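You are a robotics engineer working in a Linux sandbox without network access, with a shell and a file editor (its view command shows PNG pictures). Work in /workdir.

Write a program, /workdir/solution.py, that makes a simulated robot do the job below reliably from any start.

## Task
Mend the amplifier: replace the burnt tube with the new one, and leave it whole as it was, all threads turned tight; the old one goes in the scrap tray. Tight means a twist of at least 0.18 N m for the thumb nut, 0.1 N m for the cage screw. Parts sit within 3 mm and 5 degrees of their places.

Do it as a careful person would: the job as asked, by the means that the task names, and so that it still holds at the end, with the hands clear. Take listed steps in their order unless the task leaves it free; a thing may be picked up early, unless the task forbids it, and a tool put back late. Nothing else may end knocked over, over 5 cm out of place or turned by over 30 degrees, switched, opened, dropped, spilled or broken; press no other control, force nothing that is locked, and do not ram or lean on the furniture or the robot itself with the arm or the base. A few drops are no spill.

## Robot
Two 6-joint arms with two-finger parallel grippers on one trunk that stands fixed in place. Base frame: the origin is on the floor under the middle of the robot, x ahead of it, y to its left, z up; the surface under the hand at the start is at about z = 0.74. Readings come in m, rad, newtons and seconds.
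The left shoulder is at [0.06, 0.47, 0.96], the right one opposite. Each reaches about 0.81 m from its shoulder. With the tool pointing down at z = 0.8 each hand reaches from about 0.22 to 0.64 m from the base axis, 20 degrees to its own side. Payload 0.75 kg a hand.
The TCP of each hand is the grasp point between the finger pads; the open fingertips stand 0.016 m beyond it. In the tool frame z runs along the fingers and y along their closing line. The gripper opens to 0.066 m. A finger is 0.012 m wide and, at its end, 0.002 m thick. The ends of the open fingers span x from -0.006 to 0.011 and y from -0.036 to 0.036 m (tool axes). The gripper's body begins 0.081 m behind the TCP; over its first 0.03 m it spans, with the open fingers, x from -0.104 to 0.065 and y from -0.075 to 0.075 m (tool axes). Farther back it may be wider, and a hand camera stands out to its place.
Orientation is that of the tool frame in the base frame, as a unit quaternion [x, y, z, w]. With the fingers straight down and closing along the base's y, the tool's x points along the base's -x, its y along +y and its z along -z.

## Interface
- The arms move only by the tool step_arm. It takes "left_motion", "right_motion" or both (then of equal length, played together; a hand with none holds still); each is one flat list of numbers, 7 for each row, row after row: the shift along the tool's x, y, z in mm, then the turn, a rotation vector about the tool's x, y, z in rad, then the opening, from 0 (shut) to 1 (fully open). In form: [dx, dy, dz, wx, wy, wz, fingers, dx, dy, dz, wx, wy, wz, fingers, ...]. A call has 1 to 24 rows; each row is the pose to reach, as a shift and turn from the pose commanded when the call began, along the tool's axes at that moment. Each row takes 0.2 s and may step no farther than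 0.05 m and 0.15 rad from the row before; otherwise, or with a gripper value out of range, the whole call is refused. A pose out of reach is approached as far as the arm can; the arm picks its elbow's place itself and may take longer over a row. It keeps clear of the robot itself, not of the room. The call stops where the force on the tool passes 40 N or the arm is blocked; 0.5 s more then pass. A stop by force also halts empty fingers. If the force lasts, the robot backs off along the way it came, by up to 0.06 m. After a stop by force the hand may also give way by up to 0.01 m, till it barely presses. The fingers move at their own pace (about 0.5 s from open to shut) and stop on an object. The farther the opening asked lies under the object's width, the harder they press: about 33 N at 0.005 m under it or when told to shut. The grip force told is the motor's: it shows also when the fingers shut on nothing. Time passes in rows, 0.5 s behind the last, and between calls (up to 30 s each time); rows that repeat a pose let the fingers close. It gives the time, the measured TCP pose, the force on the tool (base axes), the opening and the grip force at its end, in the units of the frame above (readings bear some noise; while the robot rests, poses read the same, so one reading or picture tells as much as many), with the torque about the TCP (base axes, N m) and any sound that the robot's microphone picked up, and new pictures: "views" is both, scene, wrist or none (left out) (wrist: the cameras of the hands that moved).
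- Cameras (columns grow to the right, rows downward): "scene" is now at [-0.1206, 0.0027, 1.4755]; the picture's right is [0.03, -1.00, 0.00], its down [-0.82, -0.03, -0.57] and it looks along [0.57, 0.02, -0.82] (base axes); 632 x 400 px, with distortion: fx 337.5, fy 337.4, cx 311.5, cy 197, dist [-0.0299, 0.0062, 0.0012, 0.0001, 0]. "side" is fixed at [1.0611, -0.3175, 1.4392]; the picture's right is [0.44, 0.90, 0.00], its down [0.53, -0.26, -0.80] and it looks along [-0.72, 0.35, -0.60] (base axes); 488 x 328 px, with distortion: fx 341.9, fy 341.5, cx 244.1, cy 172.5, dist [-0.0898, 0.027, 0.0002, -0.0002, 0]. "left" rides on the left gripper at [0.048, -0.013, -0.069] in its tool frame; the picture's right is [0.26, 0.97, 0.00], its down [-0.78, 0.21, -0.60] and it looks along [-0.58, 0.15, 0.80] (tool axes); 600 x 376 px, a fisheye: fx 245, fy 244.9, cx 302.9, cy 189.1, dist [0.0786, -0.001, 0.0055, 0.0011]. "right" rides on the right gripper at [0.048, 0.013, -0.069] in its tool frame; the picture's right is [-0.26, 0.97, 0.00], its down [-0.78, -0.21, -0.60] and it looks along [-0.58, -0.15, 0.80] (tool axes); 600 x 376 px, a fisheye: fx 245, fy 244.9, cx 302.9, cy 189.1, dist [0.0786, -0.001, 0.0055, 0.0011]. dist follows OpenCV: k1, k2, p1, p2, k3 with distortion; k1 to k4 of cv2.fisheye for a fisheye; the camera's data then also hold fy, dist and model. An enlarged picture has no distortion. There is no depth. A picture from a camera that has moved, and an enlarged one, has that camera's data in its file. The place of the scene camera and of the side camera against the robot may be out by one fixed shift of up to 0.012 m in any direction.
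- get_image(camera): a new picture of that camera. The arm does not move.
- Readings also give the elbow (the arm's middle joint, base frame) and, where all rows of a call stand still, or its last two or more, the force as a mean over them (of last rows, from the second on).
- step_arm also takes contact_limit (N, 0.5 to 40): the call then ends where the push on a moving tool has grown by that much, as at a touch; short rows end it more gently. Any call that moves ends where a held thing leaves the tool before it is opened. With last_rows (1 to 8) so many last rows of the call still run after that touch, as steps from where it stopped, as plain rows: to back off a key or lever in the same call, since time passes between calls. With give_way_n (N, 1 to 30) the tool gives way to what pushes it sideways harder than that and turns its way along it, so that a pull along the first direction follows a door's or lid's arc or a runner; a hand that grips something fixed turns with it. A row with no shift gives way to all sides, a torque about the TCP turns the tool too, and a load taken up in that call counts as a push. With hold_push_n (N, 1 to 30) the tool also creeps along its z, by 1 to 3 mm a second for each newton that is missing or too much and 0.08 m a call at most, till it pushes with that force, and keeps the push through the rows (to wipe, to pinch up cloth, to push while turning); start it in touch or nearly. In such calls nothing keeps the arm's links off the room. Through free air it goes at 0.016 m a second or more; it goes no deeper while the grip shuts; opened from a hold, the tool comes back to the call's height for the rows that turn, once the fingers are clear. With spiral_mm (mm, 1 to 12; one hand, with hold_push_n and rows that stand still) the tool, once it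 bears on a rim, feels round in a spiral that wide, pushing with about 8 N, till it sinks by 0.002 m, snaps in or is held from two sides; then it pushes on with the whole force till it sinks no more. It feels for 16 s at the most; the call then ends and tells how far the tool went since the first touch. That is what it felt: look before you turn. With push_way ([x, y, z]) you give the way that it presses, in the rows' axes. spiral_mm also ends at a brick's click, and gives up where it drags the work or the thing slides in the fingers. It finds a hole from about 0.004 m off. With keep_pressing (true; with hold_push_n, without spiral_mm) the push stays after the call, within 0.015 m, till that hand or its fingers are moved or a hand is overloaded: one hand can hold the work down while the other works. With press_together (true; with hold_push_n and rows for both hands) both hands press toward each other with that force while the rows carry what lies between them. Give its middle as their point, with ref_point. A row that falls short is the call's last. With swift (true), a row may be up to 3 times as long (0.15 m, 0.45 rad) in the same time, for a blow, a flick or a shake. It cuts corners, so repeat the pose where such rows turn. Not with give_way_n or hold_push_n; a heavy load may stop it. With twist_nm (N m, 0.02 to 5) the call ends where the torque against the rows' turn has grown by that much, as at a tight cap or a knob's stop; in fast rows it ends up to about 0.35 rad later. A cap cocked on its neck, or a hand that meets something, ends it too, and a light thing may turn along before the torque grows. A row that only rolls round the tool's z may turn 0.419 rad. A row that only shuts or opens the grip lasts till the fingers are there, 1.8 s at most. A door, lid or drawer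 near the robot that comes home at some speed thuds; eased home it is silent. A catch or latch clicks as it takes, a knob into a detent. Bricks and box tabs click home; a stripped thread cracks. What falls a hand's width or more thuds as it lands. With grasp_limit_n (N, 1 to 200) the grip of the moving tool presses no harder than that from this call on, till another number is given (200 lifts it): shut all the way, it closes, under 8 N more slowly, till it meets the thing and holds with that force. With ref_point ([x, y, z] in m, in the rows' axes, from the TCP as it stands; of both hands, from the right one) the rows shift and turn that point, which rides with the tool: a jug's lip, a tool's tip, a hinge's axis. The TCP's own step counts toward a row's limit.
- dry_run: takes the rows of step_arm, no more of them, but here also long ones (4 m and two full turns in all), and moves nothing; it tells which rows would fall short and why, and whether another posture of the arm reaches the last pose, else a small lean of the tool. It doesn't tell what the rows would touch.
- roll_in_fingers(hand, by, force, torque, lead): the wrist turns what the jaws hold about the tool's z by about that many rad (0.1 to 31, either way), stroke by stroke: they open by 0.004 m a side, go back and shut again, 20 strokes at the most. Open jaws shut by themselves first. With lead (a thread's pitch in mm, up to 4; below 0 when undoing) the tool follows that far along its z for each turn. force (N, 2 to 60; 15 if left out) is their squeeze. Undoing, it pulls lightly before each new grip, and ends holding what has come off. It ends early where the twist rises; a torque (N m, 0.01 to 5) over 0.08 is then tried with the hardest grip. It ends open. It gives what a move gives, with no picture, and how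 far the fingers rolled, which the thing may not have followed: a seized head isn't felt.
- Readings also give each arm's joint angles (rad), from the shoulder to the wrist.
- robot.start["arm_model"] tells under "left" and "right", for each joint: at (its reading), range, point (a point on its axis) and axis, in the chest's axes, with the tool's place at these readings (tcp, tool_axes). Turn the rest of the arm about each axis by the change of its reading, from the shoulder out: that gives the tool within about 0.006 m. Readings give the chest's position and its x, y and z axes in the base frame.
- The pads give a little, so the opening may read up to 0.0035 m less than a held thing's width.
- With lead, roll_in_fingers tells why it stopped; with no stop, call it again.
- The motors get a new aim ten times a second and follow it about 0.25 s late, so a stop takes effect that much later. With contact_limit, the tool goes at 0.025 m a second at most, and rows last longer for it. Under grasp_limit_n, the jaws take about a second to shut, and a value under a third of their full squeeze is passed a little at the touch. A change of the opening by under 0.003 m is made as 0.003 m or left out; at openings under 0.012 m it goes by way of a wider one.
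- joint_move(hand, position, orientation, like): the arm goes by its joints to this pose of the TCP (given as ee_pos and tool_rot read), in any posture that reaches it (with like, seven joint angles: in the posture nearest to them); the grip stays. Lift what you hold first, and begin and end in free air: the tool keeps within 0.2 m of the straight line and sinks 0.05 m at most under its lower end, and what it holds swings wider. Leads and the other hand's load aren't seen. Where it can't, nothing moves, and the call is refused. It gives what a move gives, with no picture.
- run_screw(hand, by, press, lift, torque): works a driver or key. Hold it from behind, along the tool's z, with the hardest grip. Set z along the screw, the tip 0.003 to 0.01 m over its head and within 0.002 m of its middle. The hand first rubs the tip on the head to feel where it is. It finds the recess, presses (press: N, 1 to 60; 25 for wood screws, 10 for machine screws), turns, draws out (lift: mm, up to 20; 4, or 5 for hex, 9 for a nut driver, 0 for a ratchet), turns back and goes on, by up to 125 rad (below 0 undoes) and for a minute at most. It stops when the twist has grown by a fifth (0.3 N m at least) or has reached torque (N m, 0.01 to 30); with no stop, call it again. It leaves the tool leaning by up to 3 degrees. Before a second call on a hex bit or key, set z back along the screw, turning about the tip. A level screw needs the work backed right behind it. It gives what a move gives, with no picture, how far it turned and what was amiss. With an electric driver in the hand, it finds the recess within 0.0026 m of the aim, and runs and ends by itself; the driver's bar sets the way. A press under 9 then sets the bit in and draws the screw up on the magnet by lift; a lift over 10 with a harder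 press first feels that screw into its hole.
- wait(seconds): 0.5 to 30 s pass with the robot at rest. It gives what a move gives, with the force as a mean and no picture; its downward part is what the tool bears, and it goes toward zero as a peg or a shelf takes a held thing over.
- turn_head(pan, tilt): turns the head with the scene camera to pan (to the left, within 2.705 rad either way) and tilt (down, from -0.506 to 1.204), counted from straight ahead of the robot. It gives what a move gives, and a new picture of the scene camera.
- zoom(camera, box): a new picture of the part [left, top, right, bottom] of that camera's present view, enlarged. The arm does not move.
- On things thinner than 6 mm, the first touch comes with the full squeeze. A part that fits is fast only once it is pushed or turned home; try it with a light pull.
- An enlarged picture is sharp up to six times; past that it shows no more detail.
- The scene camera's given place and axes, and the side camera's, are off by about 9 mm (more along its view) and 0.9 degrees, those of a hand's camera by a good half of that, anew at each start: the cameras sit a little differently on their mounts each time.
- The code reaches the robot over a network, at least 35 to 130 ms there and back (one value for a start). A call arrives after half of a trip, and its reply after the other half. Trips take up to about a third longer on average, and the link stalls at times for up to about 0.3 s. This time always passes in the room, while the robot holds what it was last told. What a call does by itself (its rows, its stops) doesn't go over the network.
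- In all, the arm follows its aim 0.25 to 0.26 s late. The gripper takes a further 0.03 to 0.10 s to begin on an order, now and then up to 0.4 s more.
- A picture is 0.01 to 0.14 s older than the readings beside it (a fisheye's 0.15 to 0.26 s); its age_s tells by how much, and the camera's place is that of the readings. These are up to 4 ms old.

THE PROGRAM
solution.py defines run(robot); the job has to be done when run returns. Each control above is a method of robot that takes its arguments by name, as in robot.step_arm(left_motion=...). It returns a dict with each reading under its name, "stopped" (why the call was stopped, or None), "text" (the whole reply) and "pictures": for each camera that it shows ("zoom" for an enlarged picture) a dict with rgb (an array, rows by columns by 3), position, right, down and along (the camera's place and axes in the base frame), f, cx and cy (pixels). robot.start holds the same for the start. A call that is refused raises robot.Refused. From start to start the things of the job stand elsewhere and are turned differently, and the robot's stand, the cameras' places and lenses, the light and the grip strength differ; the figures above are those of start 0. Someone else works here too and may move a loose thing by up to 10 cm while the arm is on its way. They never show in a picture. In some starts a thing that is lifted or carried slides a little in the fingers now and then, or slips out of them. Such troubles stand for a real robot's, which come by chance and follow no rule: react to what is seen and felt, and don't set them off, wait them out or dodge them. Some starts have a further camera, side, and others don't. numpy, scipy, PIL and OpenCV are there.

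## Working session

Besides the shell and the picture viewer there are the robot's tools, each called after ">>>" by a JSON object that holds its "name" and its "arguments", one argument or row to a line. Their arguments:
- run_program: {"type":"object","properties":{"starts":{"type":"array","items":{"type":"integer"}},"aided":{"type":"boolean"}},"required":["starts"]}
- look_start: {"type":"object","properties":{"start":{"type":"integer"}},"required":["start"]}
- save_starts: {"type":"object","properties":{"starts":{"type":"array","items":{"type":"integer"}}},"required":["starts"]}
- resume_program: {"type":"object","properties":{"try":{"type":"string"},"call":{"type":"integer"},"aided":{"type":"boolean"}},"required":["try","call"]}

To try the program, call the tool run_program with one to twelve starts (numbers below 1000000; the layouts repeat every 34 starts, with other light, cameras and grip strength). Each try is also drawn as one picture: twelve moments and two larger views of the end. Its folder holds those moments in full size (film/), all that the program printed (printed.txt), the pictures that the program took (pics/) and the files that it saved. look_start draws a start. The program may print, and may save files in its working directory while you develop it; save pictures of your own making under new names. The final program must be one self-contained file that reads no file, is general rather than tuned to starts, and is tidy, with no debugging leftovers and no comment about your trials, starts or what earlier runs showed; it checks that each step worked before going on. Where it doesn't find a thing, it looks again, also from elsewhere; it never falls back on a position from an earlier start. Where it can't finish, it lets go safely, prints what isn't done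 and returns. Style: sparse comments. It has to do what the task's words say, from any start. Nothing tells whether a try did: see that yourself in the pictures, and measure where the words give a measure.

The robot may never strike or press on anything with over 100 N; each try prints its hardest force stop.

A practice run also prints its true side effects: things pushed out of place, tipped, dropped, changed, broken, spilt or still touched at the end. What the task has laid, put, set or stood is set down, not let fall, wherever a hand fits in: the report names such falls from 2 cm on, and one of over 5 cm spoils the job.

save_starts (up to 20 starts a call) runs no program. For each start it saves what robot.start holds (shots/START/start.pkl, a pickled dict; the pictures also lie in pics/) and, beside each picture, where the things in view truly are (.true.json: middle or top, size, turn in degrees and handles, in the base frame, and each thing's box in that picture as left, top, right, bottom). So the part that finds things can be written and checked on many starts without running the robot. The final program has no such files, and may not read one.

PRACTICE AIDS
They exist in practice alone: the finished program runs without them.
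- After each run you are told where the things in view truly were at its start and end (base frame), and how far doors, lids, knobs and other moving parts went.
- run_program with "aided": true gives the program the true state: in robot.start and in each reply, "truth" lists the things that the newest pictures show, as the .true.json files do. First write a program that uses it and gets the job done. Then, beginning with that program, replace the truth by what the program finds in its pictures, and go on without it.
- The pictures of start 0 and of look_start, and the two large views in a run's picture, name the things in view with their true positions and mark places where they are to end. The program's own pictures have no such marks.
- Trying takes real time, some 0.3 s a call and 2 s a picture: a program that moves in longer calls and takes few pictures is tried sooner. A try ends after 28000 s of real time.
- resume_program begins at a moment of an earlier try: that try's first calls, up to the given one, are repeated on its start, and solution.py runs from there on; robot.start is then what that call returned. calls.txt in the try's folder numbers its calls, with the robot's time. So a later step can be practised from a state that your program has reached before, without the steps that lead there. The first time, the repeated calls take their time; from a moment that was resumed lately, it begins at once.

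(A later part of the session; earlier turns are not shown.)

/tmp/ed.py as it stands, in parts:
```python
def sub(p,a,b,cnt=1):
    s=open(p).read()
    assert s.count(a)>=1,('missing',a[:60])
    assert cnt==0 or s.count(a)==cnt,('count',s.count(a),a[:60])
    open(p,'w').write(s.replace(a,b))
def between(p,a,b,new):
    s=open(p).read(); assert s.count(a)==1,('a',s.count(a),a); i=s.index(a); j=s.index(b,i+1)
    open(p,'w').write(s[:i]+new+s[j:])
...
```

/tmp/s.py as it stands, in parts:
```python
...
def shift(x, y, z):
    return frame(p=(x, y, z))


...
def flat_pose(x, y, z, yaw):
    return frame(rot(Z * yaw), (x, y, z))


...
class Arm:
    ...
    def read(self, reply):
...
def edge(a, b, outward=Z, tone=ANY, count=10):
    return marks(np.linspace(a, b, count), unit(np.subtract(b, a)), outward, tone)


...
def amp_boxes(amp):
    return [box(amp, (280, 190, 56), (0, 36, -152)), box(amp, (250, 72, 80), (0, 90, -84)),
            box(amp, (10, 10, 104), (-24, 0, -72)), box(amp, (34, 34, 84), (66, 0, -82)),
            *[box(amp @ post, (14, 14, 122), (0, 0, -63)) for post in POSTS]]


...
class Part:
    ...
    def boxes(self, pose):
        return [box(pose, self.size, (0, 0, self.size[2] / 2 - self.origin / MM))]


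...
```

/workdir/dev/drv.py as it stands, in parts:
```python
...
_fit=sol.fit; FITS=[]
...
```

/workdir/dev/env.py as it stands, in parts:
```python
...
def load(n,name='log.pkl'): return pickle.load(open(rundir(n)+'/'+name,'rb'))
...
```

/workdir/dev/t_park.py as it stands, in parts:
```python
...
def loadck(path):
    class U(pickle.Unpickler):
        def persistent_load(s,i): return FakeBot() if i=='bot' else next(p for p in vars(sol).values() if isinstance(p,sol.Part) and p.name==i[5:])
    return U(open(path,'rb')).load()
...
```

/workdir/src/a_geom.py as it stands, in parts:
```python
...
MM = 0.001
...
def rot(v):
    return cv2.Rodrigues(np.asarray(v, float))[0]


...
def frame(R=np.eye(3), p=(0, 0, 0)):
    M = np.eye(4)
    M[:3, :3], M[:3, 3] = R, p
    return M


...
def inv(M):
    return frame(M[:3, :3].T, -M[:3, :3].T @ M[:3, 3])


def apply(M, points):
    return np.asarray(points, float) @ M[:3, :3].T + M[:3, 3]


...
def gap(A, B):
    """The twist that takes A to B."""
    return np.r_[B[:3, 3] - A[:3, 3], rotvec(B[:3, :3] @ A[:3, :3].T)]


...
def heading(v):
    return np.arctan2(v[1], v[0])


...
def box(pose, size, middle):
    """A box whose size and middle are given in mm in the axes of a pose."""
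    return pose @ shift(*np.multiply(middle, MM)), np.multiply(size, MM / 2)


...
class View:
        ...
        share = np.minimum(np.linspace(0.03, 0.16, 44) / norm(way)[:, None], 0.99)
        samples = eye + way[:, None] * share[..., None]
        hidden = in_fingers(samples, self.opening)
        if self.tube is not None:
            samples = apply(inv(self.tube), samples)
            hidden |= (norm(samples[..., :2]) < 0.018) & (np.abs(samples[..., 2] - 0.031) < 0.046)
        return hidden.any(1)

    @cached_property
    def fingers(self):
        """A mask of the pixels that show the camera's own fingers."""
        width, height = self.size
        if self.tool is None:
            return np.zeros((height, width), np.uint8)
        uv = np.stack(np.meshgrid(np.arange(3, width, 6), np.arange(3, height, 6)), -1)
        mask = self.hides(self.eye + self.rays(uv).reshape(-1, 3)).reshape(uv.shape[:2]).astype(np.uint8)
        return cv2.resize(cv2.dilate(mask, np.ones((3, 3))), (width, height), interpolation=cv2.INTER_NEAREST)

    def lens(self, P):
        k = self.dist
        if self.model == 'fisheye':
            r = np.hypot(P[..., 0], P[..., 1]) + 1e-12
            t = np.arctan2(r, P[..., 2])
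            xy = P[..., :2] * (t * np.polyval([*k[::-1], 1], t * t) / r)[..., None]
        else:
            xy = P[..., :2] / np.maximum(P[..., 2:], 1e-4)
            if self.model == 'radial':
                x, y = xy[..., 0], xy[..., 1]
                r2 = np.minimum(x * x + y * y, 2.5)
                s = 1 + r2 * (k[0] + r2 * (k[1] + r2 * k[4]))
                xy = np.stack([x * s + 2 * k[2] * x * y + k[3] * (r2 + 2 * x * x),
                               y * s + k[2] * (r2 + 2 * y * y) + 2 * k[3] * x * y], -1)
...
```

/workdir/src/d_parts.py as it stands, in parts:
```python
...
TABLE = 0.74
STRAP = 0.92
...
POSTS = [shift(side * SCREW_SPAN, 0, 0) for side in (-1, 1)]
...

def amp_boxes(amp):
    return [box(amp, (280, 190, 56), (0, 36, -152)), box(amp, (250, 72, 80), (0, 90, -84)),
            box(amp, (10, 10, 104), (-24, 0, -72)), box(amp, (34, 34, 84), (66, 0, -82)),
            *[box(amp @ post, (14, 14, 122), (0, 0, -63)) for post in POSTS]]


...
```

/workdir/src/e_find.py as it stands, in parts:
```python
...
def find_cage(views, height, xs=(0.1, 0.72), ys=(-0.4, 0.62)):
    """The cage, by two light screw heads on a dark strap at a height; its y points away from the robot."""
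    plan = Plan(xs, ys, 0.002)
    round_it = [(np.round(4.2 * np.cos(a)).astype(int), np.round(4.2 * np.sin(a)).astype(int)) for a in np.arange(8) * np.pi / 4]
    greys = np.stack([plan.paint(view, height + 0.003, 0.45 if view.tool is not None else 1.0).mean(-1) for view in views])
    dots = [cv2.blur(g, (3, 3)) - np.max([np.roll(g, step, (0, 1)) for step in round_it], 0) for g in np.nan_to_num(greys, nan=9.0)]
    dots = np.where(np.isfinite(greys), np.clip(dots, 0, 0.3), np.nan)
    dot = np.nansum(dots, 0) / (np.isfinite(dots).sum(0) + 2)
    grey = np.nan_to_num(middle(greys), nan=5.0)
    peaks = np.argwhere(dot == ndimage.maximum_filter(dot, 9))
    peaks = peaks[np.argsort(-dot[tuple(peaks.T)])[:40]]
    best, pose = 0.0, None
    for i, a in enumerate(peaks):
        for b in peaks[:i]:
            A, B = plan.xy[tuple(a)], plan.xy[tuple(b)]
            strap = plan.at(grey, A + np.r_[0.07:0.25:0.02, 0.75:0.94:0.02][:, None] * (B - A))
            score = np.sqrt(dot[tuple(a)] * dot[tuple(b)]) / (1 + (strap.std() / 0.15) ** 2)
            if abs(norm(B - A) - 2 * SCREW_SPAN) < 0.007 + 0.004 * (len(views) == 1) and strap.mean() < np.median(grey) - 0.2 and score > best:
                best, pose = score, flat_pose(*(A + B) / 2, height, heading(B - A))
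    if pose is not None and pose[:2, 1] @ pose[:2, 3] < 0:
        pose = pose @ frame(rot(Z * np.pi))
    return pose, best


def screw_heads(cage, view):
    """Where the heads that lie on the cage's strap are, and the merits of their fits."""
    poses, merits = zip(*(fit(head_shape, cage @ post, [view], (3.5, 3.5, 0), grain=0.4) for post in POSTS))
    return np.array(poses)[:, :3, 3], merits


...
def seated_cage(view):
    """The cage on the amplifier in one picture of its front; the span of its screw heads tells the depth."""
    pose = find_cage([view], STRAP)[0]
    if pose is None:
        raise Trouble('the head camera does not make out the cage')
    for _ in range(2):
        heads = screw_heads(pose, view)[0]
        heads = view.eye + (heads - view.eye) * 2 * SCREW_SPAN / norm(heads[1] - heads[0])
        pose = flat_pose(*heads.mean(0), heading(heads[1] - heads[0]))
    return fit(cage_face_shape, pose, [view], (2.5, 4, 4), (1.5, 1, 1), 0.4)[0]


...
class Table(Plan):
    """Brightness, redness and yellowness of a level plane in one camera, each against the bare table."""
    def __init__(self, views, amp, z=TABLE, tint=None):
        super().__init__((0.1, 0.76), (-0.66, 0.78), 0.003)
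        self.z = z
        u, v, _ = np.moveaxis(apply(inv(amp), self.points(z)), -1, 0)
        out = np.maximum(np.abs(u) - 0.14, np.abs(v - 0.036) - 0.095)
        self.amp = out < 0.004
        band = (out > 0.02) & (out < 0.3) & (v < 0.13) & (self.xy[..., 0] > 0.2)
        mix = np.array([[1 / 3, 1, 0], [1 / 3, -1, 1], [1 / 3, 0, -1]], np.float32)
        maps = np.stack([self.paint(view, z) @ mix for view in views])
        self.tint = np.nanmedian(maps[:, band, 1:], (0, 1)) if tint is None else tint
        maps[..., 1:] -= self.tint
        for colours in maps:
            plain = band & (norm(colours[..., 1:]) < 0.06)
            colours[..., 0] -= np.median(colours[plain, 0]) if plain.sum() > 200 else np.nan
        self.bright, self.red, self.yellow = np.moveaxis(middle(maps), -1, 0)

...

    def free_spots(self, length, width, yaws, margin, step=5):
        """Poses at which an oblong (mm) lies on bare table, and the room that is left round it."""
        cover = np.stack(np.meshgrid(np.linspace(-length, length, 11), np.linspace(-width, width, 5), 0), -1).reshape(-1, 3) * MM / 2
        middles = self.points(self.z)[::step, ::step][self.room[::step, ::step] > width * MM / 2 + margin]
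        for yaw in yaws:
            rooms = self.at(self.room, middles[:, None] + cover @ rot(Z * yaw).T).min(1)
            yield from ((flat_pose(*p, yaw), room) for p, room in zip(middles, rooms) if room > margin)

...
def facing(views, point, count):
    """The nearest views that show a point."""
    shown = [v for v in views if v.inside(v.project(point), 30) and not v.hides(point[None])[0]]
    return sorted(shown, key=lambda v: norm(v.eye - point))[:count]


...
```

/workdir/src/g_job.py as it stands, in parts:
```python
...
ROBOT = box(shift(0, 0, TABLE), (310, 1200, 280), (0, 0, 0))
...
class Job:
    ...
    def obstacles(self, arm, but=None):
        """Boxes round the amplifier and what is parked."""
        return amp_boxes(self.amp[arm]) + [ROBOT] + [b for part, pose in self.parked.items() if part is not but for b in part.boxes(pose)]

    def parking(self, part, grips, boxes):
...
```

```bash
cd /workdir; cat dev/t_seat.py; cat dev/t_park.py | head -40; cat /tmp/ed.py; ls runs | grep 080; cat src/d_fit.py
```

```text
exec(open('/workdir/dev/env.py').read())
for d in sorted(_g.glob('runs/077_*')+_g.glob('runs/065_*')+_g.glob('runs/078_*')+_g.glob('runs/059_*')):
    try: F=pickle.load(open(d+'/fits.pkl','rb')); S=shots_in(d)
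    except Exception as e: print(d,e); continue
    for i,f in enumerate(F):
        if f['name']=='cage_frame_shape' and len(f['views'])==1 and f['shifts'][0]>=20 and S[f['views'][0]].tool is None:
            v=S[f['views'][0]]; t=time.time()
            try: M=seated_cage(v)
            except Trouble as e: print(d,e); break
            g=gap(f['guess'],M)
            print(d[5:],(g[:3]*1000).round(1),np.degrees(g[3:]).round(1),'heads',np.round(screw_heads(M,v)[1],2),((screw_heads(M,v)[0]-apply(M,[p[:3,3] for p in POSTS]))*1000).round(1)[:,:2].ravel(),'face',round(fit(cage_face_shape,M,[v],(0.5,0,0),grain=0.4)[1],2),'dot',round(find_cage([v],STRAP)[1],3),f'{time.time()-t:.1f}s',flush=True)
            break
exec(open('/workdir/dev/drv.py').read())
class FakeBot:
    pass
def loadck(path):
    class U(pickle.Unpickler):
        def persistent_load(s,i): return FakeBot() if i=='bot' else next(p for p in vars(sol).values() if isinstance(p,sol.Part) and p.name==i[5:])
    return U(open(path,'rb')).load()
if __name__=='__main__':
    ims=[]
    for d in sys.argv[1:]:
        job=loadck(_g.glob(f'runs/{d}/ck_*nutoff.pkl')[0]); t=job.tables[job.left]
        im=np.dstack([np.nan_to_num(t.bright,nan=-2)*100+150]*3).clip(0,255).astype(np.uint8); im[t.room==0,2]=200; im=cv2.resize(im,None,fx=2,fy=2,interpolation=cv2.INTER_NEAREST)
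        px=lambda p: tuple(int(v) for v in ((p[:2]-t.origin)/t.pitch*2)[::-1])
        for part,M in job.parked.items(): cv2.polylines(im,[np.array([px(p) for p in apply(M,np.array([(1,1,0),(1,-1,0),(-1,-1,0),(-1,1,0)])*part.size*MM/2)])],True,(0,255,0),2)
        cv2.circle(im,px(job.left.chain.points[1]),6,(255,0,0),-1)
        ims.append(im[::-1,::-1])
    cv2.imwrite('v/a.png',np.vstack(ims))
def sub(p,a,b,cnt=1):
    s=open(p).read()
    assert s.count(a)>=1,('missing',a[:60])
    assert cnt==0 or s.count(a)==cnt,('count',s.count(a),a[:60])
    open(p,'w').write(s.replace(a,b))
def between(p,a,b,new):
    s=open(p).read(); assert s.count(a)==1,('a',s.count(a),a); i=s.index(a); j=s.index(b,i+1)
    open(p,'w').write(s[:i]+new+s[j:])
G='/workdir/src/g_job.py'; B='/workdir/src/b_arm.py'; E='/workdir/src/e_find.py'; T='/workdir/src/f_thread.py'; D='/workdir/src/d_parts.py'; A='/workdir/src/a_geom.py'
080_start344
080_start351
080_start352
080_start355
080_start358
080_start360
080_start364
080_start367
080_start373
080_start405


# ---------------------------------------------------------------- fitting outlines to pictures

# Colour of the inner side of an edge against its outer side; ANY takes every edge.
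ANY, LIGHT, DARK = np.zeros(3), np.ones(3) / 3, -np.ones(3) / 3
RED, YELLOW = np.array([1.0, -0.7, -0.3]), np.array([0.3, 0.7, -1.0])


def marks(points, along, outward, tone):
    """Rows of point (given in mm), direction, outward side and tone."""
    return np.hstack(np.broadcast_arrays(np.asarray(points) * MM, along, outward, tone))


def ring(radius, z, tone=ANY, centre=(0, 0), facing=None, count=36):
    """A circle about z; with facing, only the half toward that direction."""
    angles = np.arange(count) * 2 * np.pi / count
    out = np.c_[np.cos(angles), np.sin(angles), np.zeros(count)]
    if facing is not None:
        out = out[out @ unit(facing * [1, 1, 0]) > 0.15]
    return marks(out * radius + [*centre, z], np.cross(Z, out), out, tone)


def edge(a, b, outward=Z, tone=ANY, count=10):
    return marks(np.linspace(a, b, count), unit(np.subtract(b, a)), outward, tone)


def oblong(length, width, z, tone=ANY, centre=(0, 0), count=14):
    corner = lambda i, j: np.array([centre[0] + i * length / 2, centre[1] + j * width / 2, z])
    short = max(3, int(count * width / length))
    return np.vstack([edge(corner(-0.94, s), corner(0.94, s), s * Y, tone, count) for s in (1, -1)]
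                     + [edge(corner(s, -0.85), corner(s, 0.85), s * X, tone, short) for s in (1, -1)])


def walls(radius, low, high, eye, tone=ANY, count=8):
    """The two outlines of a cylinder about z."""
    half = np.arccos(min(0.99, radius * MM / norm(eye[:2])))
    sides = [level(heading(eye) + s * half) for s in (1, -1)]
    return np.vstack([edge(out * radius + Z * low, out * radius + Z * high, out, tone, count) for out in sides])


def dome(radius, z, eye, tone=ANY, count=28):
    """The outline of the upper half of a ball."""
    sight = eye / MM - Z * z
    near = radius / norm(sight)
    rim = ring(1 / MM, 0, count=count)[:, :3] @ rot(swing(Z, sight)).T
    out = rim * np.sqrt(1 - near ** 2) + unit(sight) * near
    return marks(out * radius + Z * z, np.cross(unit(sight), rim), rim, tone)[out[:, 2] > -0.05]


def slopes(view, blur):
    """Steps of log colour along columns and rows."""
    blur = 2 ** (np.round(2 * np.log2(max(blur, 1.0))) / 2)
    if blur not in view.cache:
        shrink = max(1, int(blur / 2))
        image = np.log(view.rgb.astype(np.float32) + 14)
        height, width = np.array(image.shape[:2]) // shrink
        image = cv2.resize(image[:height * shrink, :width * shrink], (width, height), interpolation=cv2.INTER_AREA)
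        image = cv2.GaussianBlur(image, None, blur / shrink) * np.float32(2.5 * blur / shrink / 8)
        view.cache = {blur: (shrink, cv2.Sobel(image, -1, 1, 0), cv2.Sobel(image, -1, 0, 1))}
    return view.cache[blur]


def profiles(shape, pose, view, blur, offsets):
    """Edge strength across each mark of a shape, and how far a twist of the pose moves the mark."""
    eye = apply(inv(pose), view.eye)
    rows = shape(eye)
    points, tone = rows[:, :3], rows[:, 9:]
    see = lambda p: view.project(apply(pose, p))
    uv = see(points)
    along = unit(see(points + 1e-5 * rows[:, 3:6]) - uv)
    across = along[:, ::-1] * [1, -1]
    across *= np.where(((see(points + 1e-5 * rows[:, 6:9]) - uv) * across).sum(1) < 0, -1, 1)[:, None]
    scale = view.focal[0] / norm(points - eye)
    J = np.stack([((see(points + 1e-5 * e) - uv) * across).sum(1) for e in np.eye(3)], 1) / 1e-5 / scale[:, None]
    J = np.c_[J, np.cross(points, J)]
    spots = uv[:, None] + across[:, None] * (scale[:, None] * offsets)[..., None]
    shrink, *images = slopes(view, blur * np.median(scale))
    gx, gy = (view.sample(image, (spots + 0.5) / shrink - 0.5) for image in images)
    normal, skew = (gx * d[:, :1, None] + gy * d[:, 1:, None] for d in (-across, along))
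    toned = np.einsum('nkc,nc->nk', normal, tone) - np.abs(np.einsum('nkc,nc->nk', skew, tone))
    strength = np.where(tone.any(1)[:, None], toned, (norm(normal) - norm(skew)) / 1.7).clip(0)
    shown = view.inside(uv) & ~view.hides(apply(pose, points))
    return (strength / (strength + 0.12) * view.inside(spots))[shown], J[shown]


def fit(shape, pose, views, shifts, turns=(0, 0, 0), grain=0.2):
    """The pose near a guess at which a shape lies on the pictures' edges, and how well it does (0 to 1).

    The search goes as far as shifts (mm) and turns (degrees) along the shape's own axes.
    """
    limits = np.r_[np.multiply(shifts, MM), np.radians(turns)]
    size = norm(shape(apply(inv(pose), views[0].eye))[:, :3]).max()
    levers = np.array([1, 1, 1, size, size, size])
    random, total, spread = np.random.default_rng(0), np.zeros(6), limits.copy()
    blur = max((spread * levers).max() / 10, grain * MM)
    for last in range(20):
        step = blur / 2
        count = int(min(norm(spread * levers) / step, 40)) + 2
        found = [profiles(shape, pose, v, blur, np.arange(-count, count + 1) * step) for v in views]
        strength, J = (np.concatenate(part) for part in zip(*found))
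        if len(J) < 12:
            return pose, 0.0
        table, base = strength.ravel().astype(np.float32), np.arange(len(J)) * (2 * count + 1)

        def merit(twists):
            at = np.clip(twists @ J.T / step + count, 0, 2 * count - 1e-3).astype(np.float32)
            index = at.astype(int)
            part = at - index
            return (table[base + index] * (1 - part) + table[base + index + 1] * part).mean(1)

        twists = np.vstack([np.zeros(6), random.uniform(-1, 1, (250 * np.count_nonzero(limits), 6)) * spread])
        for noise in (0.3, 0.2, 0.12, 0.07, 0.04, 0.02):
            cost = 0.015 * (((total + twists) / (limits + 1e-12)) ** 2).sum(1) - merit(twists)
            best = twists[np.argsort(cost)[:20]]
            twists = np.vstack([best, np.repeat(best, 15, 0) + noise * spread * random.normal(size=(300, 6))])
        pose, total = pose @ frame(rot(best[0, 3:]), best[0, :3]), total + best[0]
        if blur <= grain * MM and last:
            return pose, float(merit(best[:1])[0])
        spread = np.minimum(limits, 4 * blur / levers)
        blur = max(blur / 2, grain * MM)
```

```bash
cd /workdir; cat runs/080_start405/printed.txt | cut -c1-220 | head -30; grep -n "force\|TROUBLE\|=====" runs/080_start405/log.txt | cut -c1-220 | head -40
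```

```text
take the thumb nut off: stopped in row 9 (left hand): the force on the tool passed its limit at 52 N (the readings are from after the stop)
   at call 225 ('Trouble', ['take_off:222', 'park:193', 'travel:303', 'go:292', 'drive:289'])
take the thumb nut off: stopped in row 8 (left hand): the force on the tool passed its limit at 48 N (the readings are from after the stop)
   at call 233 ('Trouble', ['take_off:222', 'park:193', 'travel:303', 'go:292', 'drive:289'])
put the thumb nut back: stopped in row 11 (left hand): the force on the tool passed its limit at 43 N (the readings are from after the stop)
   at call 443 ('Trouble', ['nut_on:496', 'put_over_stud:324', 'obtain:227', 'fetch:293', 'grasp:169', 'travel:303', 'go:292', 'drive:289'])
put the thumb nut back: stopped in row 11 (left hand): the force on the tool passed its limit at 43 N (the readings are from after the stop)
   at call 458 ('Trouble', ['nut_on:496', 'put_over_stud:324', 'obtain:227', 'fetch:293', 'grasp:169', 'travel:303', 'go:292', 'drive:289'])
put the thumb nut back: stopped in row 11 (left hand): the force on the tool passed its limit at 41 N (the readings are from after the stop)
   at call 473 ('Trouble', ['nut_on:496', 'put_over_stud:324', 'obtain:227', 'fetch:293', 'grasp:169', 'travel:303', 'go:292', 'drive:289'])
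put the thumb nut back: stopped in row 11 (left hand): the force on the tool passed its limit at 50 N (the readings are from after the stop)
   at call 488 ('Trouble', ['nut_on:496', 'put_over_stud:324', 'obtain:227', 'fetch:293', 'grasp:169', 'travel:303', 'go:292', 'drive:289'])
put the thumb nut back: stopped in row 11 (left hand): the force on the tool passed its limit at 41 N (the readings are from after the stop)
   at call 503 ('Trouble', ['nut_on:496', 'put_over_stud:324', 'obtain:227', 'fetch:293', 'grasp:169', 'travel:303', 'go:292', 'drive:289'])
GAVE UP at nuton
['baron@430'] t=886 n=507 real=1019 cpu=46
1:# ===== cal
65:# ===== amp
78:# ===== u0
151:# ===== u1
240:# ===== cageoff
262:# ===== nutoff
326:225 446.5 l go<travel<park n=11 tip=[515.2 632.4 893.1] tilt=[4.1 0.4] q6=-0.812 bend=1.24 w=25.5 sq=33 F=[-14.2  -4.5  -3.9] stops so far: 1, the hardest at 52 N | stopped in row 9 (left hand): the force on the tool
327:# TROUBLE stopped in row 9 (left hand): the force on the tool passed its limit at 52 N (the readings are from after the stop) Trouble ['take_off:222', 'park:193', 'travel:303', 'go:292', 'drive:289']
335:233 456.8 l go<travel<park n=10 tip=[515.6 632.1 892.7] tilt=[4.2 0.4] q6=-0.810 bend=1.24 w=25.5 sq=33 F=[-10.4  -3.7  -2.9] stops so far: 2, the hardest at 52 N | stopped in row 8 (left hand): the force on the tool
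336:# TROUBLE stopped in row 8 (left hand): the force on the tool passed its limit at 48 N (the readings are from after the stop) Trouble ['take_off:222', 'park:193', 'travel:303', 'go:292', 'drive:289']
349:# ===== baroff
369:# ===== which
380:# ===== scrap
438:# ===== new
696:# ===== baron
729:# ===== nuton
747:443 789.2 l go<travel<grasp n=11 tip=[525.2 632.3 873.9] tilt=[ 5.  -0.3] q6=-0.789 bend=1.23 w=42.8 sq=0 F=[4.7 2.3 2.5] stops so far: 3, the hardest at 52 N | stopped in row 11 (left hand): the force on the tool pa
748:# TROUBLE stopped in row 11 (left hand): the force on the tool passed its limit at 43 N (the readings are from after the stop) Trouble ['nut_on:496', 'put_over_stud:324', 'obtain:227', 'fetch:293', 'grasp:169', 'trav
768:458 811.9 l go<travel<grasp n=11 tip=[526.4 635.8 873.7] tilt=[5.5 0. ] q6=-0.791 bend=1.23 w=42.8 sq=0 F=[-11.   -3.5  -3.1] stops so far: 4, the hardest at 52 N | stopped in row 11 (left hand): the force on the too
769:# TROUBLE stopped in row 11 (left hand): the force on the tool passed its limit at 43 N (the readings are from after the stop) Trouble ['nut_on:496', 'put_over_stud:324', 'obtain:227', 'fetch:293', 'grasp:169', 'trav
789:473 834.8 l go<travel<grasp n=11 tip=[528.8 636.6 873.2] tilt=[6.3 0.4] q6=-0.789 bend=1.24 w=42.8 sq=0 F=[-10.5  -2.9  -3.4] stops so far: 5, the hardest at 52 N | stopped in row 11 (left hand): the force on the too
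790:# TROUBLE stopped in row 11 (left hand): the force on the tool passed its limit at 41 N (the readings are from after the stop) Trouble ['nut_on:496', 'put_over_stud:324', 'obtain:227', 'fetch:293', 'grasp:169', 'trav
810:488 857.4 l go<travel<grasp n=11 tip=[524.  634.8 880.7] tilt=[ 4.7 -0.7] q6=-0.806 bend=1.22 w=42.8 sq=0 F=[-7.2 -2.3 -0.2] stops so far: 6, the hardest at 52 N | stopped in row 11 (left hand): the force on the tool
811:# TROUBLE stopped in row 11 (left hand): the force on the tool passed its limit at 50 N (the readings are from after the stop) Trouble ['nut_on:496', 'put_over_stud:324', 'obtain:227', 'fetch:293', 'grasp:169', 'trav
831:503 879.5 l go<travel<grasp n=11 tip=[523.1 635.5 881.4] tilt=[ 4.5 -0.6] q6=-0.803 bend=1.21 w=42.8 sq=0 F=[-6.4 -3.  -0.6] stops so far: 7, the hardest at 52 N | stopped in row 11 (left hand): the force on the tool
832:# TROUBLE stopped in row 11 (left hand): the force on the tool passed its limit at 41 N (the readings are from after the stop) Trouble ['nut_on:496', 'put_over_stud:324', 'obtain:227', 'fetch:293', 'grasp:169', 'trav
```

```bash
cd /workdir; ls shots | head -50; python -c "
import json
for n in (31,0,4):
    t=json.load(open(f'shots/{n}/pics/000_scene.true.json'))
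    t=t if isinstance(t,list) else t.get('things',t)
    for x in t:
        if any(k in x['name'] for k in ('leaf','amp','tray','block','driver','cage')): print(n,{k:v for k,v in x.items() if k!='box'})
"
```

```text
0
1
10
11
12
13
14
15
16
17
18
19
2
20
21
22
23
24
25
26
27
28
29
3
30
31
32
33
4
5
6
68
69
7
72
8
83
9
31 {'name': 'tube cage', 'centre': [0.353, 0.155, 0.873], 'size': [0.252, 0.102, 0.154], 'yaw': -45.0, 'tilt': 0, 'foot_top_z': [0.796, 0.95]}
31 {'name': 'cage screw', 'centre': [0.276, 0.231, 0.916], 'size': [0.011, 0.011, 0.016], 'yaw': -45.0, 'tilt': 0, 'foot_top_z': [0.908, 0.924]}
31 {'name': 'cage screw', 'centre': [0.429, 0.078, 0.916], 'size': [0.011, 0.011, 0.016], 'yaw': -45.0, 'tilt': 0, 'foot_top_z': [0.908, 0.924]}
31 {'name': 'tube power amplifier', 'centre': [0.378, 0.18, 0.829], 'size': [0.28, 0.19, 0.178], 'yaw': -45.0, 'tilt': 0, 'foot_top_z': [0.74, 0.918]}
31 {'name': 'leaflet', 'centre': [0.588, 0.344, 0.873], 'size': [0.42, 0.193, 0.265], 'yaw': -41.0, 'tilt': 0, 'foot_top_z': [0.74, 1.005]}
31 {'name': 'cross screwdriver', 'centre': [0.562, 0.045, 0.755], 'size': [0.204, 0.034, 0.031], 'yaw': 43.0, 'tilt': 0, 'foot_top_z': [0.74, 0.771], 'handles': [[0.521, 0.006, 0.755]]}
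0 {'name': 'tube cage', 'centre': [0.409, 0.11, 0.873], 'size': [0.252, 0.102, 0.154], 'yaw': -90.0, 'tilt': 0, 'foot_top_z': [0.796, 0.95]}
0 {'name': 'cage screw', 'centre': [0.409, 0.218, 0.916], 'size': [0.011, 0.011, 0.016], 'yaw': -90.0, 'tilt': 0, 'foot_top_z': [0.908, 0.924]}
0 {'name': 'cage screw', 'centre': [0.409, 0.002, 0.916], 'size': [0.011, 0.011, 0.016], 'yaw': -90.0, 'tilt': 0, 'foot_top_z': [0.908, 0.924]}
0 {'name': 'tube power amplifier', 'centre': [0.445, 0.11, 0.829], 'size': [0.28, 0.19, 0.178], 'yaw': -90.0, 'tilt': 0, 'foot_top_z': [0.74, 0.918]}
0 {'name': 'cross screwdriver', 'centre': [0.497, -0.129, 0.755], 'size': [0.204, 0.034, 0.031], 'yaw': -6.0, 'tilt': 0, 'foot_top_z': [0.74, 0.771], 'handles': [[0.441, -0.123, 0.755]]}
0 {'name': 'scrap tray', 'centre': [0.47, -0.274, 0.756], 'size': [0.11, 0.14, 0.032], 'yaw': -108.0, 'tilt': 0, 'foot_top_z': [0.74, 0.772]}
4 {'name': 'tube cage', 'centre': [0.353, 0.155, 0.873], 'size': [0.252, 0.102, 0.154], 'yaw': -45.0, 'tilt': 0, 'foot_top_z': [0.796, 0.95]}
4 {'name': 'cage screw', 'centre': [0.276, 0.231, 0.916], 'size': [0.011, 0.011, 0.016], 'yaw': -45.0, 'tilt': 0, 'foot_top_z': [0.908, 0.924]}
4 {'name': 'cage screw', 'centre': [0.429, 0.078, 0.916], 'size': [0.011, 0.011, 0.016], 'yaw': -45.0, 'tilt': 0, 'foot_top_z': [0.908, 0.924]}
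4 {'name': 'tube power amplifier', 'centre': [0.378, 0.18, 0.829], 'size': [0.28, 0.19, 0.178], 'yaw': -45.0, 'tilt': 0, 'foot_top_z': [0.74, 0.918]}
4 {'name': 'cross screwdriver', 'centre': [0.525, 0.034, 0.755], 'size': [0.204, 0.034, 0.031], 'yaw': 48.0, 'tilt': 0, 'foot_top_z': [0.74, 0.771], 'handles': [[0.487, -0.008, 0.755]]}
4 {'name': 'leaflet', 'centre': [0.655, 0.282, 0.873], 'size': [0.42, 0.193, 0.265], 'yaw': -35.0, 'tilt': 0, 'foot_top_z': [0.74, 1.005]}
4 {'name': 'scrap tray', 'centre': [0.609, -0.059, 0.756], 'size': [0.11, 0.14, 0.032], 'yaw': -55.0, 'tilt': 0, 'foot_top_z': [0.74, 0.772]}
```

```bash
cd /workdir; ls runs/080_start405 runs/080_start405/film | head -40; python - <<'E'
import json,glob
for n in range(34):
    try: t=json.load(open(f'shots/{n}/pics/000_scene.true.json'))
    except Exception as e: print(n,'none'); continue
    t=t if isinstance(t,list) else t.get('things',t)
    d={x['name']:x for x in t}
    import numpy as np
    a=d['tube cage']; l=d.get('leaflet')
    if l is None:
        for f in glob.glob(f'shots/{n}/pics/*.true.json'):
            tt=json.load(open(f)); tt=tt if isinstance(tt,list) else tt.get('things',tt)
            for x in tt:
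                if x['name']=='leaflet': l=x
    if l:
        y=np.radians(a['yaw']); R=np.array([[np.cos(y),np.sin(y)],[-np.sin(y),np.cos(y)]])
        print(n,a['centre'][:2],a['yaw'],'leaflet',l['centre'][:2],l['yaw'],'rel',(R@(np.array(l['centre'][:2])-a['centre'][:2])).round(3),l['size'])
    else: print(n,a['centre'][:2],a['yaw'],'no leaflet in view')
E
```

```text
runs/080_start405:
calls.txt
ck_193.6_u0.pkl
ck_307.9_u1.pkl
ck_340.6_cageoff.pkl
ck_473.8_nutoff.pkl
ck_501.8_baroff.pkl
ck_514.5_which.pkl
ck_585.1_scrap.pkl
ck_728.9_new.pkl
ck_73.8_cal.pkl
ck_767.4_baron.pkl
ck_91.1_amp.pkl
f
film
film.png
fits.pkl
log.txt
pics
printed.txt
shots.pkl
solution.py

runs/080_start405/film:
00_0s.png
01_30s.png
02_80s.png
03_111s.png
04_163s.png
05_204s.png
06_294s.png
07_368s.png
08_509s.png
09_631s.png
10_821s.png
11_886s.png
0 [0.409, 0.11] -90.0 no leaflet in view
1 [0.359, -0.04] -90.0 leaflet [0.673, 0.041] -99.0 rel [-0.081  0.314] [0.42, 0.193, 0.265]
2 [0.409, 0.01] -90.0 no leaflet in view
3 [0.359, 0.06] -90.0 leaflet [0.655, 0.138] -90.0 rel [-0.078  0.296] [0.42, 0.193, 0.265]
4 [0.353, 0.155] -45.0 leaflet [0.655, 0.282] -35.0 rel [0.124 0.303] [0.42, 0.193, 0.265]
5 [0.359, 0.06] -90.0 no leaflet in view
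6 [0.359, 0.06] -90.0 no leaflet in view
7 [0.359, -0.04] -90.0 leaflet [0.633, 0.056] -92.0 rel [-0.096  0.274] [0.42, 0.193, 0.265]
8 [0.409, 0.11] -90.0 leaflet [0.703, 0.072] -82.0 rel [0.038 0.294] [0.42, 0.193, 0.265]
9 [0.409, 0.01] -90.0 no leaflet in view
10 [0.359, -0.04] -90.0 no leaflet in view
11 [0.409, -0.04] -90.0 no leaflet in view
12 [0.409, 0.01] -90.0 no leaflet in view
13 [0.359, 0.06] -90.0 leaflet [0.642, 0.117] -101.0 rel [-0.057  0.283] [0.42, 0.193, 0.265]
14 [0.459, 0.06] -90.0 leaflet [0.714, 0.128] -93.0 rel [-0.068  0.255] [0.42, 0.193, 0.265]
15 [0.459, 0.11] -90.0 no leaflet in view
16 [0.359, 0.06] -90.0 no leaflet in view
17 [0.409, 0.01] -90.0 leaflet [0.727, -0.079] -92.0 rel [0.089 0.318] [0.42, 0.193, 0.265]
18 [0.359, -0.04] -90.0 no leaflet in view
19 [0.409, 0.01] -90.0 leaflet [0.715, -0.097] -102.0 rel [0.107 0.306] [0.42, 0.193, 0.265]
20 [0.359, 0.06] -90.0 no leaflet in view
21 [0.359, 0.06] -90.0 no leaflet in view
22 [0.359, 0.06] -90.0 leaflet [0.655, 0.129] -82.0 rel [-0.069  0.296] [0.42, 0.193, 0.265]
23 [0.409, 0.01] -90.0 leaflet [0.702, 0.041] -87.0 rel [-0.031  0.293] [0.42, 0.193, 0.265]
24 [0.359, 0.06] -90.0 leaflet [0.665, 0.001] -78.0 rel [0.059 0.306] [0.42, 0.193, 0.265]
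25 [0.409, 0.11] -90.0 no leaflet in view
26 [0.359, 0.06] -90.0 leaflet [0.657, 0.136] -82.0 rel [-0.076  0.298] [0.42, 0.193, 0.265]
27 [0.359, 0.06] -90.0 leaflet [0.681, -0.017] -80.0 rel [0.077 0.322] [0.42, 0.193, 0.265]
28 [0.359, 0.06] -90.0 no leaflet in view
29 [0.359, -0.04] -90.0 no leaflet in view
30 [0.359, 0.06] -90.0 leaflet [0.629, 0.162] -89.0 rel [-0.102  0.27 ] [0.42, 0.193, 0.265]
31 [0.353, 0.155] -45.0 leaflet [0.588, 0.344] -41.0 rel [0.033 0.3  ] [0.42, 0.193, 0.265]
32 [0.359, 0.06] -90.0 leaflet [0.68, 0.077] -85.0 rel [-0.017  0.321] [0.42, 0.193, 0.265]
33 [0.409, 0.11] -90.0 no leaflet in view
```

View /workdir/runs/080_start405/film/10_821s.png

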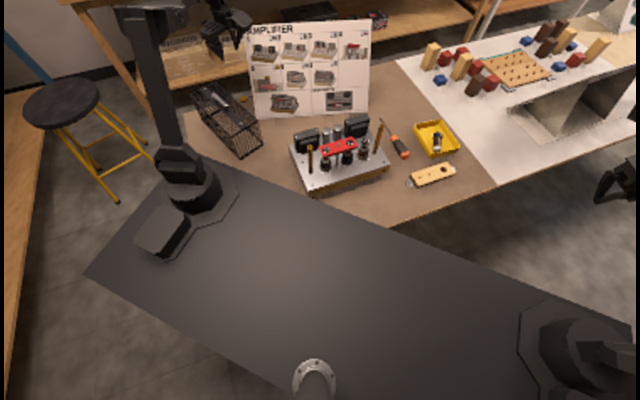

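```bash
cd /workdir; rm -f v/a.png; python dev/t_park.py 080_start405 080_start367; python -c "
import cv2;im=cv2.imread('v/a.png');print(im.shape)"
```

```text
(880, 960, 3)
```

View /workdir/v/a.png

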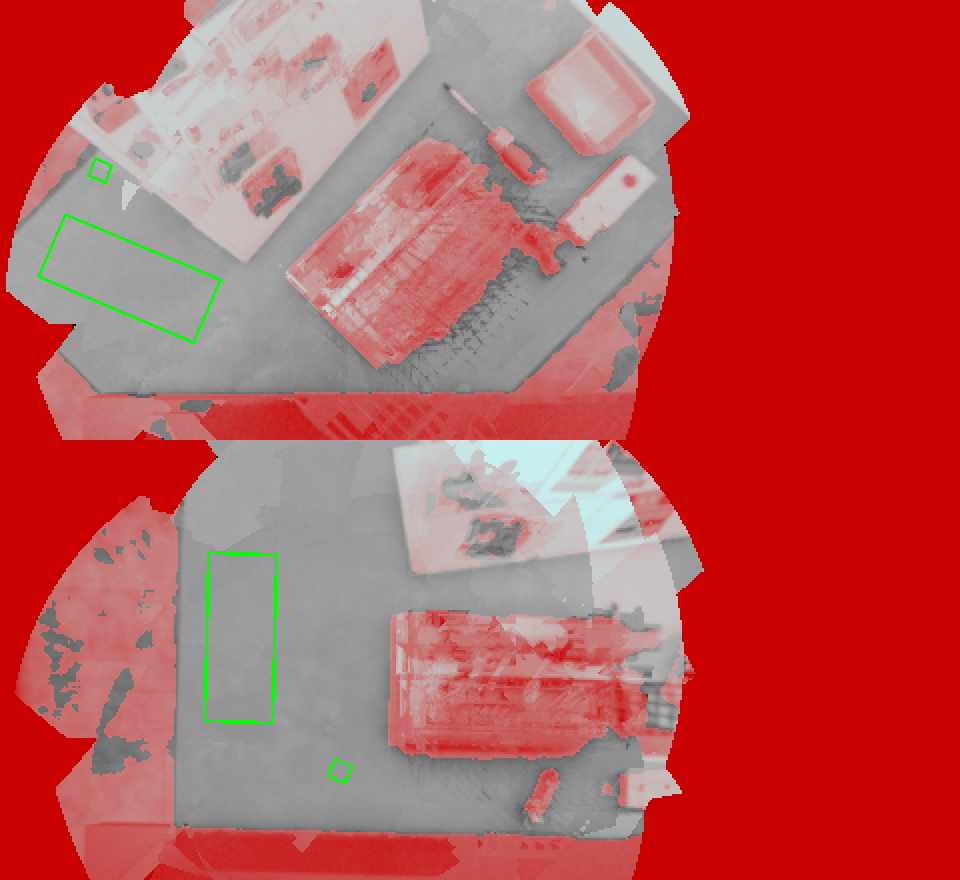

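```bash
cd /workdir; sed -n '/^def box/,/^class View/p' src/a_geom.py | head -70; grep -n "def hand_points" -A16 src/*.py | cut -d- -f3- | head -30
```

```text
def box(pose, size, middle):
    """A box whose size and middle are given in mm in the axes of a pose."""
    return pose @ shift(*np.multiply(middle, MM)), np.multiply(size, MM / 2)


def clearance(points, boxes):
    nearest = 1.0
    for pose, half in boxes:
        out = np.abs(apply(inv(pose), points)) - half
        nearest = min(nearest, (norm(out.clip(0)) + out.max(1).clip(None, 0)).min())
    return nearest


# ---------------------------------------------------------------- pictures

class View:
src/a_geom.py:149:def hand_points(opening):
    """Points on the fingers, the camera and the gripper's body, in tool axes."""
    points = []
    for z in np.r_[np.arange(TIP, -0.03, -0.005), np.arange(-0.036, -0.081, -0.011)]:
        back, front, inner, outer = finger_section(z, opening)
        points += [(x, s * y, z) for x in np.linspace(back, front, 5) for y in (inner, (inner + outer) / 2, outer) for s in (1, -1)]
    points += [(x, y, z) for x in np.linspace(-0.104, 0.065, 14) for y in np.linspace(-0.075, 0.075, 13) for z in (-0.081, -0.111)]
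    points += [(0.048 + 0.8 * d, y, -0.069 + 0.6 * d) for d in (-0.02, 0, 0.02) for y in np.linspace(-0.033, 0.033, 7)]
    return np.array(points)


def box(pose, size, middle):
    """A box whose size and middle are given in mm in the axes of a pose."""
    return pose @ shift(*np.multiply(middle, MM)), np.multiply(size, MM / 2)


def clearance(points, boxes):
```

```bash
cd /workdir; cp -r src old/src_080; python - <<'E'
exec(open('/tmp/ed.py').read())
sub(E,'''def screw_heads(cage, view):
    """Where the heads that lie on the cage's strap are, and the merits of their fits."""
    poses, merits = zip(*(fit(head_shape, cage @ post, [view], (3.5, 3.5, 0), grain=0.4) for post in POSTS))''','''def screw_heads(cage, view, reach=3.5):
    """Where the heads that lie on the cage's strap are, and the merits of their fits."""
    poses, merits = zip(*(fit(head_shape, cage @ post, [view], (reach, reach, 0), grain=0.4) for post in POSTS))''')
sub(E,'''    for _ in range(2):
        heads = screw_heads(pose, view)[0]
''','''    for reach in (8, 3.5):
        heads = screw_heads(pose, view, reach)[0]
''')
sub(E,'0.007 + 0.004 * (len(views) == 1)','0.007 + 0.008 * (len(views) == 1)')
sub(E,'''        self.z = z
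        u, v, _ = np.moveaxis(apply(inv(amp), self.points(z)), -1, 0)
''','''        self.z, self.heading = z, heading(amp[:, 0])
        u, v, _ = np.moveaxis(apply(inv(amp), self.points(z)), -1, 0)
        self.behind = (v > 0.13) & (np.abs(u) < 0.36)
''')
sub(E,'''    def free_spots(''','''    @cached_property
    def leaflet(self):
        """Steps of boxes round the white leaflet that leans behind the amplifier."""
        labels = ndimage.label(ndimage.binary_opening((self.bright > 0.3) & (self.yellow < 0.2) & self.behind, iterations=2))[0]
        sizes = np.bincount(labels[labels > 0], minlength=1)
        if sizes.max() < 400:
            return []
        points = self.points(self.z)[labels == sizes.argmax()]
        along_foot = lambda local: local[local[:, 1] < local[:, 1].min() + 0.015]
        axes = max((rot(Z * (self.heading + turn)) for turn in np.radians(range(-20, 21, 2))), key=lambda R: len(along_foot(points @ R)))
        foot = along_foot(points @ axes)
        low, high = foot.min(0) / MM, foot.max(0) / MM
        return [box(frame(axes), (high[0] - low[0] + 10, 200 - k * 45, 90 * (k + 1)), ((low[0] + high[0]) / 2, low[1] + 100 + k * 22.5, low[2] + 45 * (k + 1)))
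                for k in range(3)]

    def free_spots(''')
sub(G,'''        """Boxes round the amplifier and what is parked."""
        return amp_boxes(self.amp[arm]) + [ROBOT] + [b for part, pose in self.parked.items() if part is not but for b in part.boxes(pose)]
''','''        """Boxes round the amplifier, the leaflet, the robot's base and what is parked."""
        parked = [b for part, pose in self.parked.items() if part is not but for b in part.boxes(pose)]
        return amp_boxes(self.amp[arm]) + self.tables[arm].leaflet + [ROBOT] + parked
''')
E
grep -n "^def frame" -A6 src/a_geom.py
cat > dev/t_leaf.py <<'E'
__name__='x'
exec(open('/workdir/dev/t_park.py').read())
ims=[]
for d in sys.argv[1:]:
    f=_g.glob(f'runs/{d}/ck_*u0.pkl') or _g.glob(f'runs/{d}/ck_*cal.pkl')
    job=loadck(f[0])
    if not job.amp: continue
    row=[]
    for arm in job.cell.arms:
        t=sol.Table(job.views[arm],job.amp[arm])
        im=np.dstack([np.nan_to_num(t.bright,nan=-2)*100+150]*3).clip(0,255).astype(np.uint8)
        px=lambda p: tuple(int(v) for v in ((p[:2]-t.origin)/t.pitch)[::-1])
        for M,h in t.leaflet: cv2.polylines(im,[np.array([px(p) for p in apply(M,np.array([(1,1,0),(1,-1,0),(-1,-1,0),(-1,1,0)])*h)])],True,(0,0,255),1)
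        row.append(cv2.resize(im[::-1,::-1],None,fx=0.75,fy=0.75,interpolation=cv2.INTER_AREA))
    ims.append(np.hstack(row))
while len(ims)%2: ims.append(ims[0]*0)
cv2.imwrite('v/a.png',np.vstack([np.hstack(ims[i:i+2]) for i in range(0,len(ims),2)]))
E
rm -f v/a.png; python dev/t_leaf.py $(ls runs | grep 080_)
```

```text
39:def frame(R=np.eye(3), p=(0, 0, 0)):
40-    M = np.eye(4)
41-    M[:3, :3], M[:3, 3] = R, p
42-    return M
43-
44-
45-def shift(x, y, z):
```

View /workdir/v/a.png

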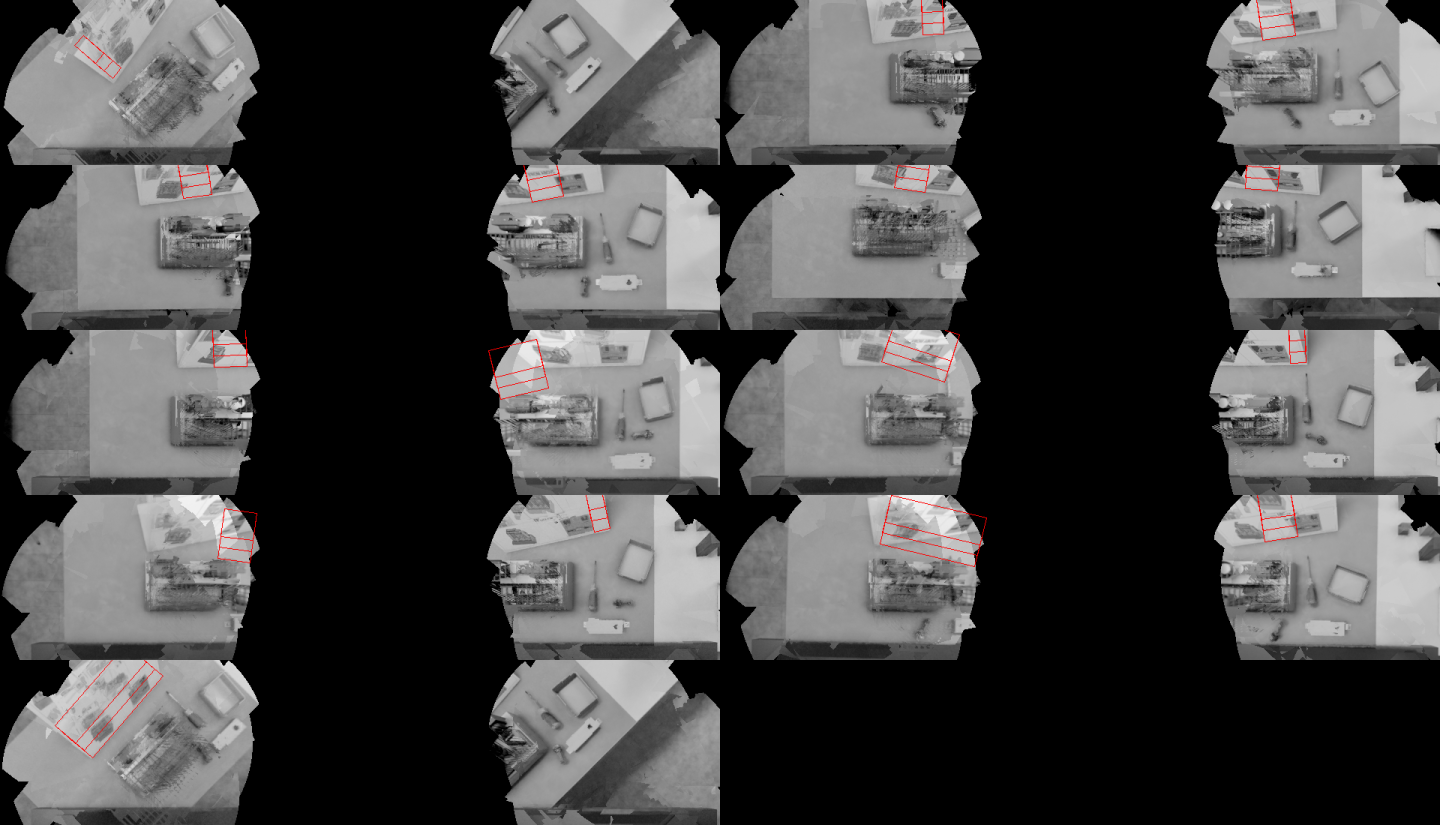

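```bash
cd /workdir; python - <<'E'
exec(open('/tmp/ed.py').read())
sub(E,'''        self.z, self.heading = z, heading(amp[:, 0])
        u, v, _ = np.moveaxis(apply(inv(amp), self.points(z)), -1, 0)
        self.behind = (v > 0.13) & (np.abs(u) < 0.36)
''','''        self.z = z
        u, v, _ = np.moveaxis(apply(inv(amp), self.points(z)), -1, 0)
''')
between(E,'''    @cached_property
    def leaflet''','    def free_spots(','')
sub(D,'''def amp_boxes(amp):''','''def leaflet_shape(eye):
    """The lower part of the leaflet that leans behind the amplifier, with the middle of its foot at the origin."""
    sides = [edge((s * 210, 0, 0), (s * 210, 90, 178), s * X, LIGHT, 16) for s in (1, -1)]
    return np.vstack([edge((-205, 0, 0), (205, 0, 0), -Y, LIGHT, 32), *sides])


def leaflet_boxes(foot):
    return [box(foot, (424, 200 - 45 * k, 90 * (k + 1)), (0, 100 + 22.5 * k, 45 * (k + 1))) for k in range(3)]


def amp_boxes(amp):''')
E
cat > dev/t_leaf.py <<'E'
__name__='x'
exec(open('/workdir/dev/t_park.py').read())
import json
def truth(n):
    for f in _g.glob(f'shots/{n%34}/pics/*.true.json'):
        tt=json.load(open(f)); tt=tt if isinstance(tt,list) else tt.get('things',tt)
        for x in tt:
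            if x['name']=='leaflet': return flat_pose(*x['centre'][:2],TABLE,np.radians(x['yaw']))@shift(0,-0.0965,0)
ims=[]
for d in sys.argv[1:]:
    f=_g.glob(f'runs/{d}/ck_*u0.pkl')
    if not f: continue
    job=loadck(f[0]); amp=job.amp[job.left]; t0=time.time()
    guess=amp@shift(0,0.2,TABLE-STRAP)
    views=[v for arm in job.cell.arms for v in facing(job.views[arm],guess[:3,3],4)]
    fits=[_fit(leaflet_shape,guess@shift(u,0,0),views,(50,50,0),(0,0,14),2.0) for u in (-0.08,0,0.08)]
    M,q=max(fits,key=lambda f:f[1]); T=truth(int(d.split('start')[1]))
    print(d,len(views),[round(f[1],2) for f in fits],(apply(inv(amp),M[:3,3])*1000).round(),None if T is None else ((gap(T,M)[:2]*1000).round(),np.degrees(gap(T,M)[5]).round(1)),f'{time.time()-t0:.1f}s',flush=True)
E
python dev/t_leaf.py $(ls runs | grep "080_\|078_\|077_")
```

```text
077_start306 8 [0.64, 0.34, 0.11] [-111.  202. -180.] None 0.4s
077_start307 8 [0.57, 0.26, 0.27] [ -96.  218. -180.] (array([ 1., -1.]), np.float64(0.1)) 0.3s
077_start308 8 [0.61, 0.61, 0.28] [ -67.  181. -180.] None 0.3s
077_start310 8 [0.24, 0.24, 0.4] [ 140.  212. -180.] (array([-3.,  3.]), np.float64(0.1)) 0.3s
077_start317 8 [0.55, 0.55, 0.55] [   2.  201. -180.] None 0.3s
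077_start321 8 [0.38, 0.6, 0.6] [  82.  202. -180.] None 0.3s
078_start310 8 [0.23, 0.23, 0.41] [ 140.  211. -180.] (array([-4.,  3.]), np.float64(0.0)) 0.3s
078_start317 8 [0.55, 0.55, 0.56] [   3.  201. -180.] None 0.3s
078_start320 8 [0.41, 0.41, 0.18] [ -72.  159. -180.] (array([-3.,  5.]), np.float64(-0.2)) 0.3s
078_start321 8 [0.38, 0.6, 0.6] [  82.  201. -180.] None 0.3s
080_start344 8 [0.26, 0.25, 0.43] [ 140.  211. -180.] (array([-4.,  0.]), np.float64(-0.0)) 0.3s
080_start351 8 [0.59, 0.59, 0.6] [   2.  201. -180.] None 0.3s
080_start352 8 [0.59, 0.59, 0.59] [   1.  215. -180.] None 0.3s
080_start355 8 [0.38, 0.38, 0.62] [  84.  201. -180.] None 0.3s
080_start358 8 [0.36, 0.36, 0.61] [  96.  252. -180.] None 0.3s
080_start360 8 [0.64, 0.64, 0.28] [ -18.  254. -180.] None 0.3s
080_start364 8 [0.32, 0.52, 0.52] [  77.  211. -180.] (array([0., 4.]), np.float64(-0.1)) 0.3s
080_start367 8 [0.37, 0.37, 0.53] [  91.  228. -180.] (array([ -2., -12.]), np.float64(-1.6)) 0.3s
080_start405 8 [0.26, 0.47, 0.46] [  39.  205. -180.] (array([-3.,  2.]), np.float64(0.5)) 0.3s
```

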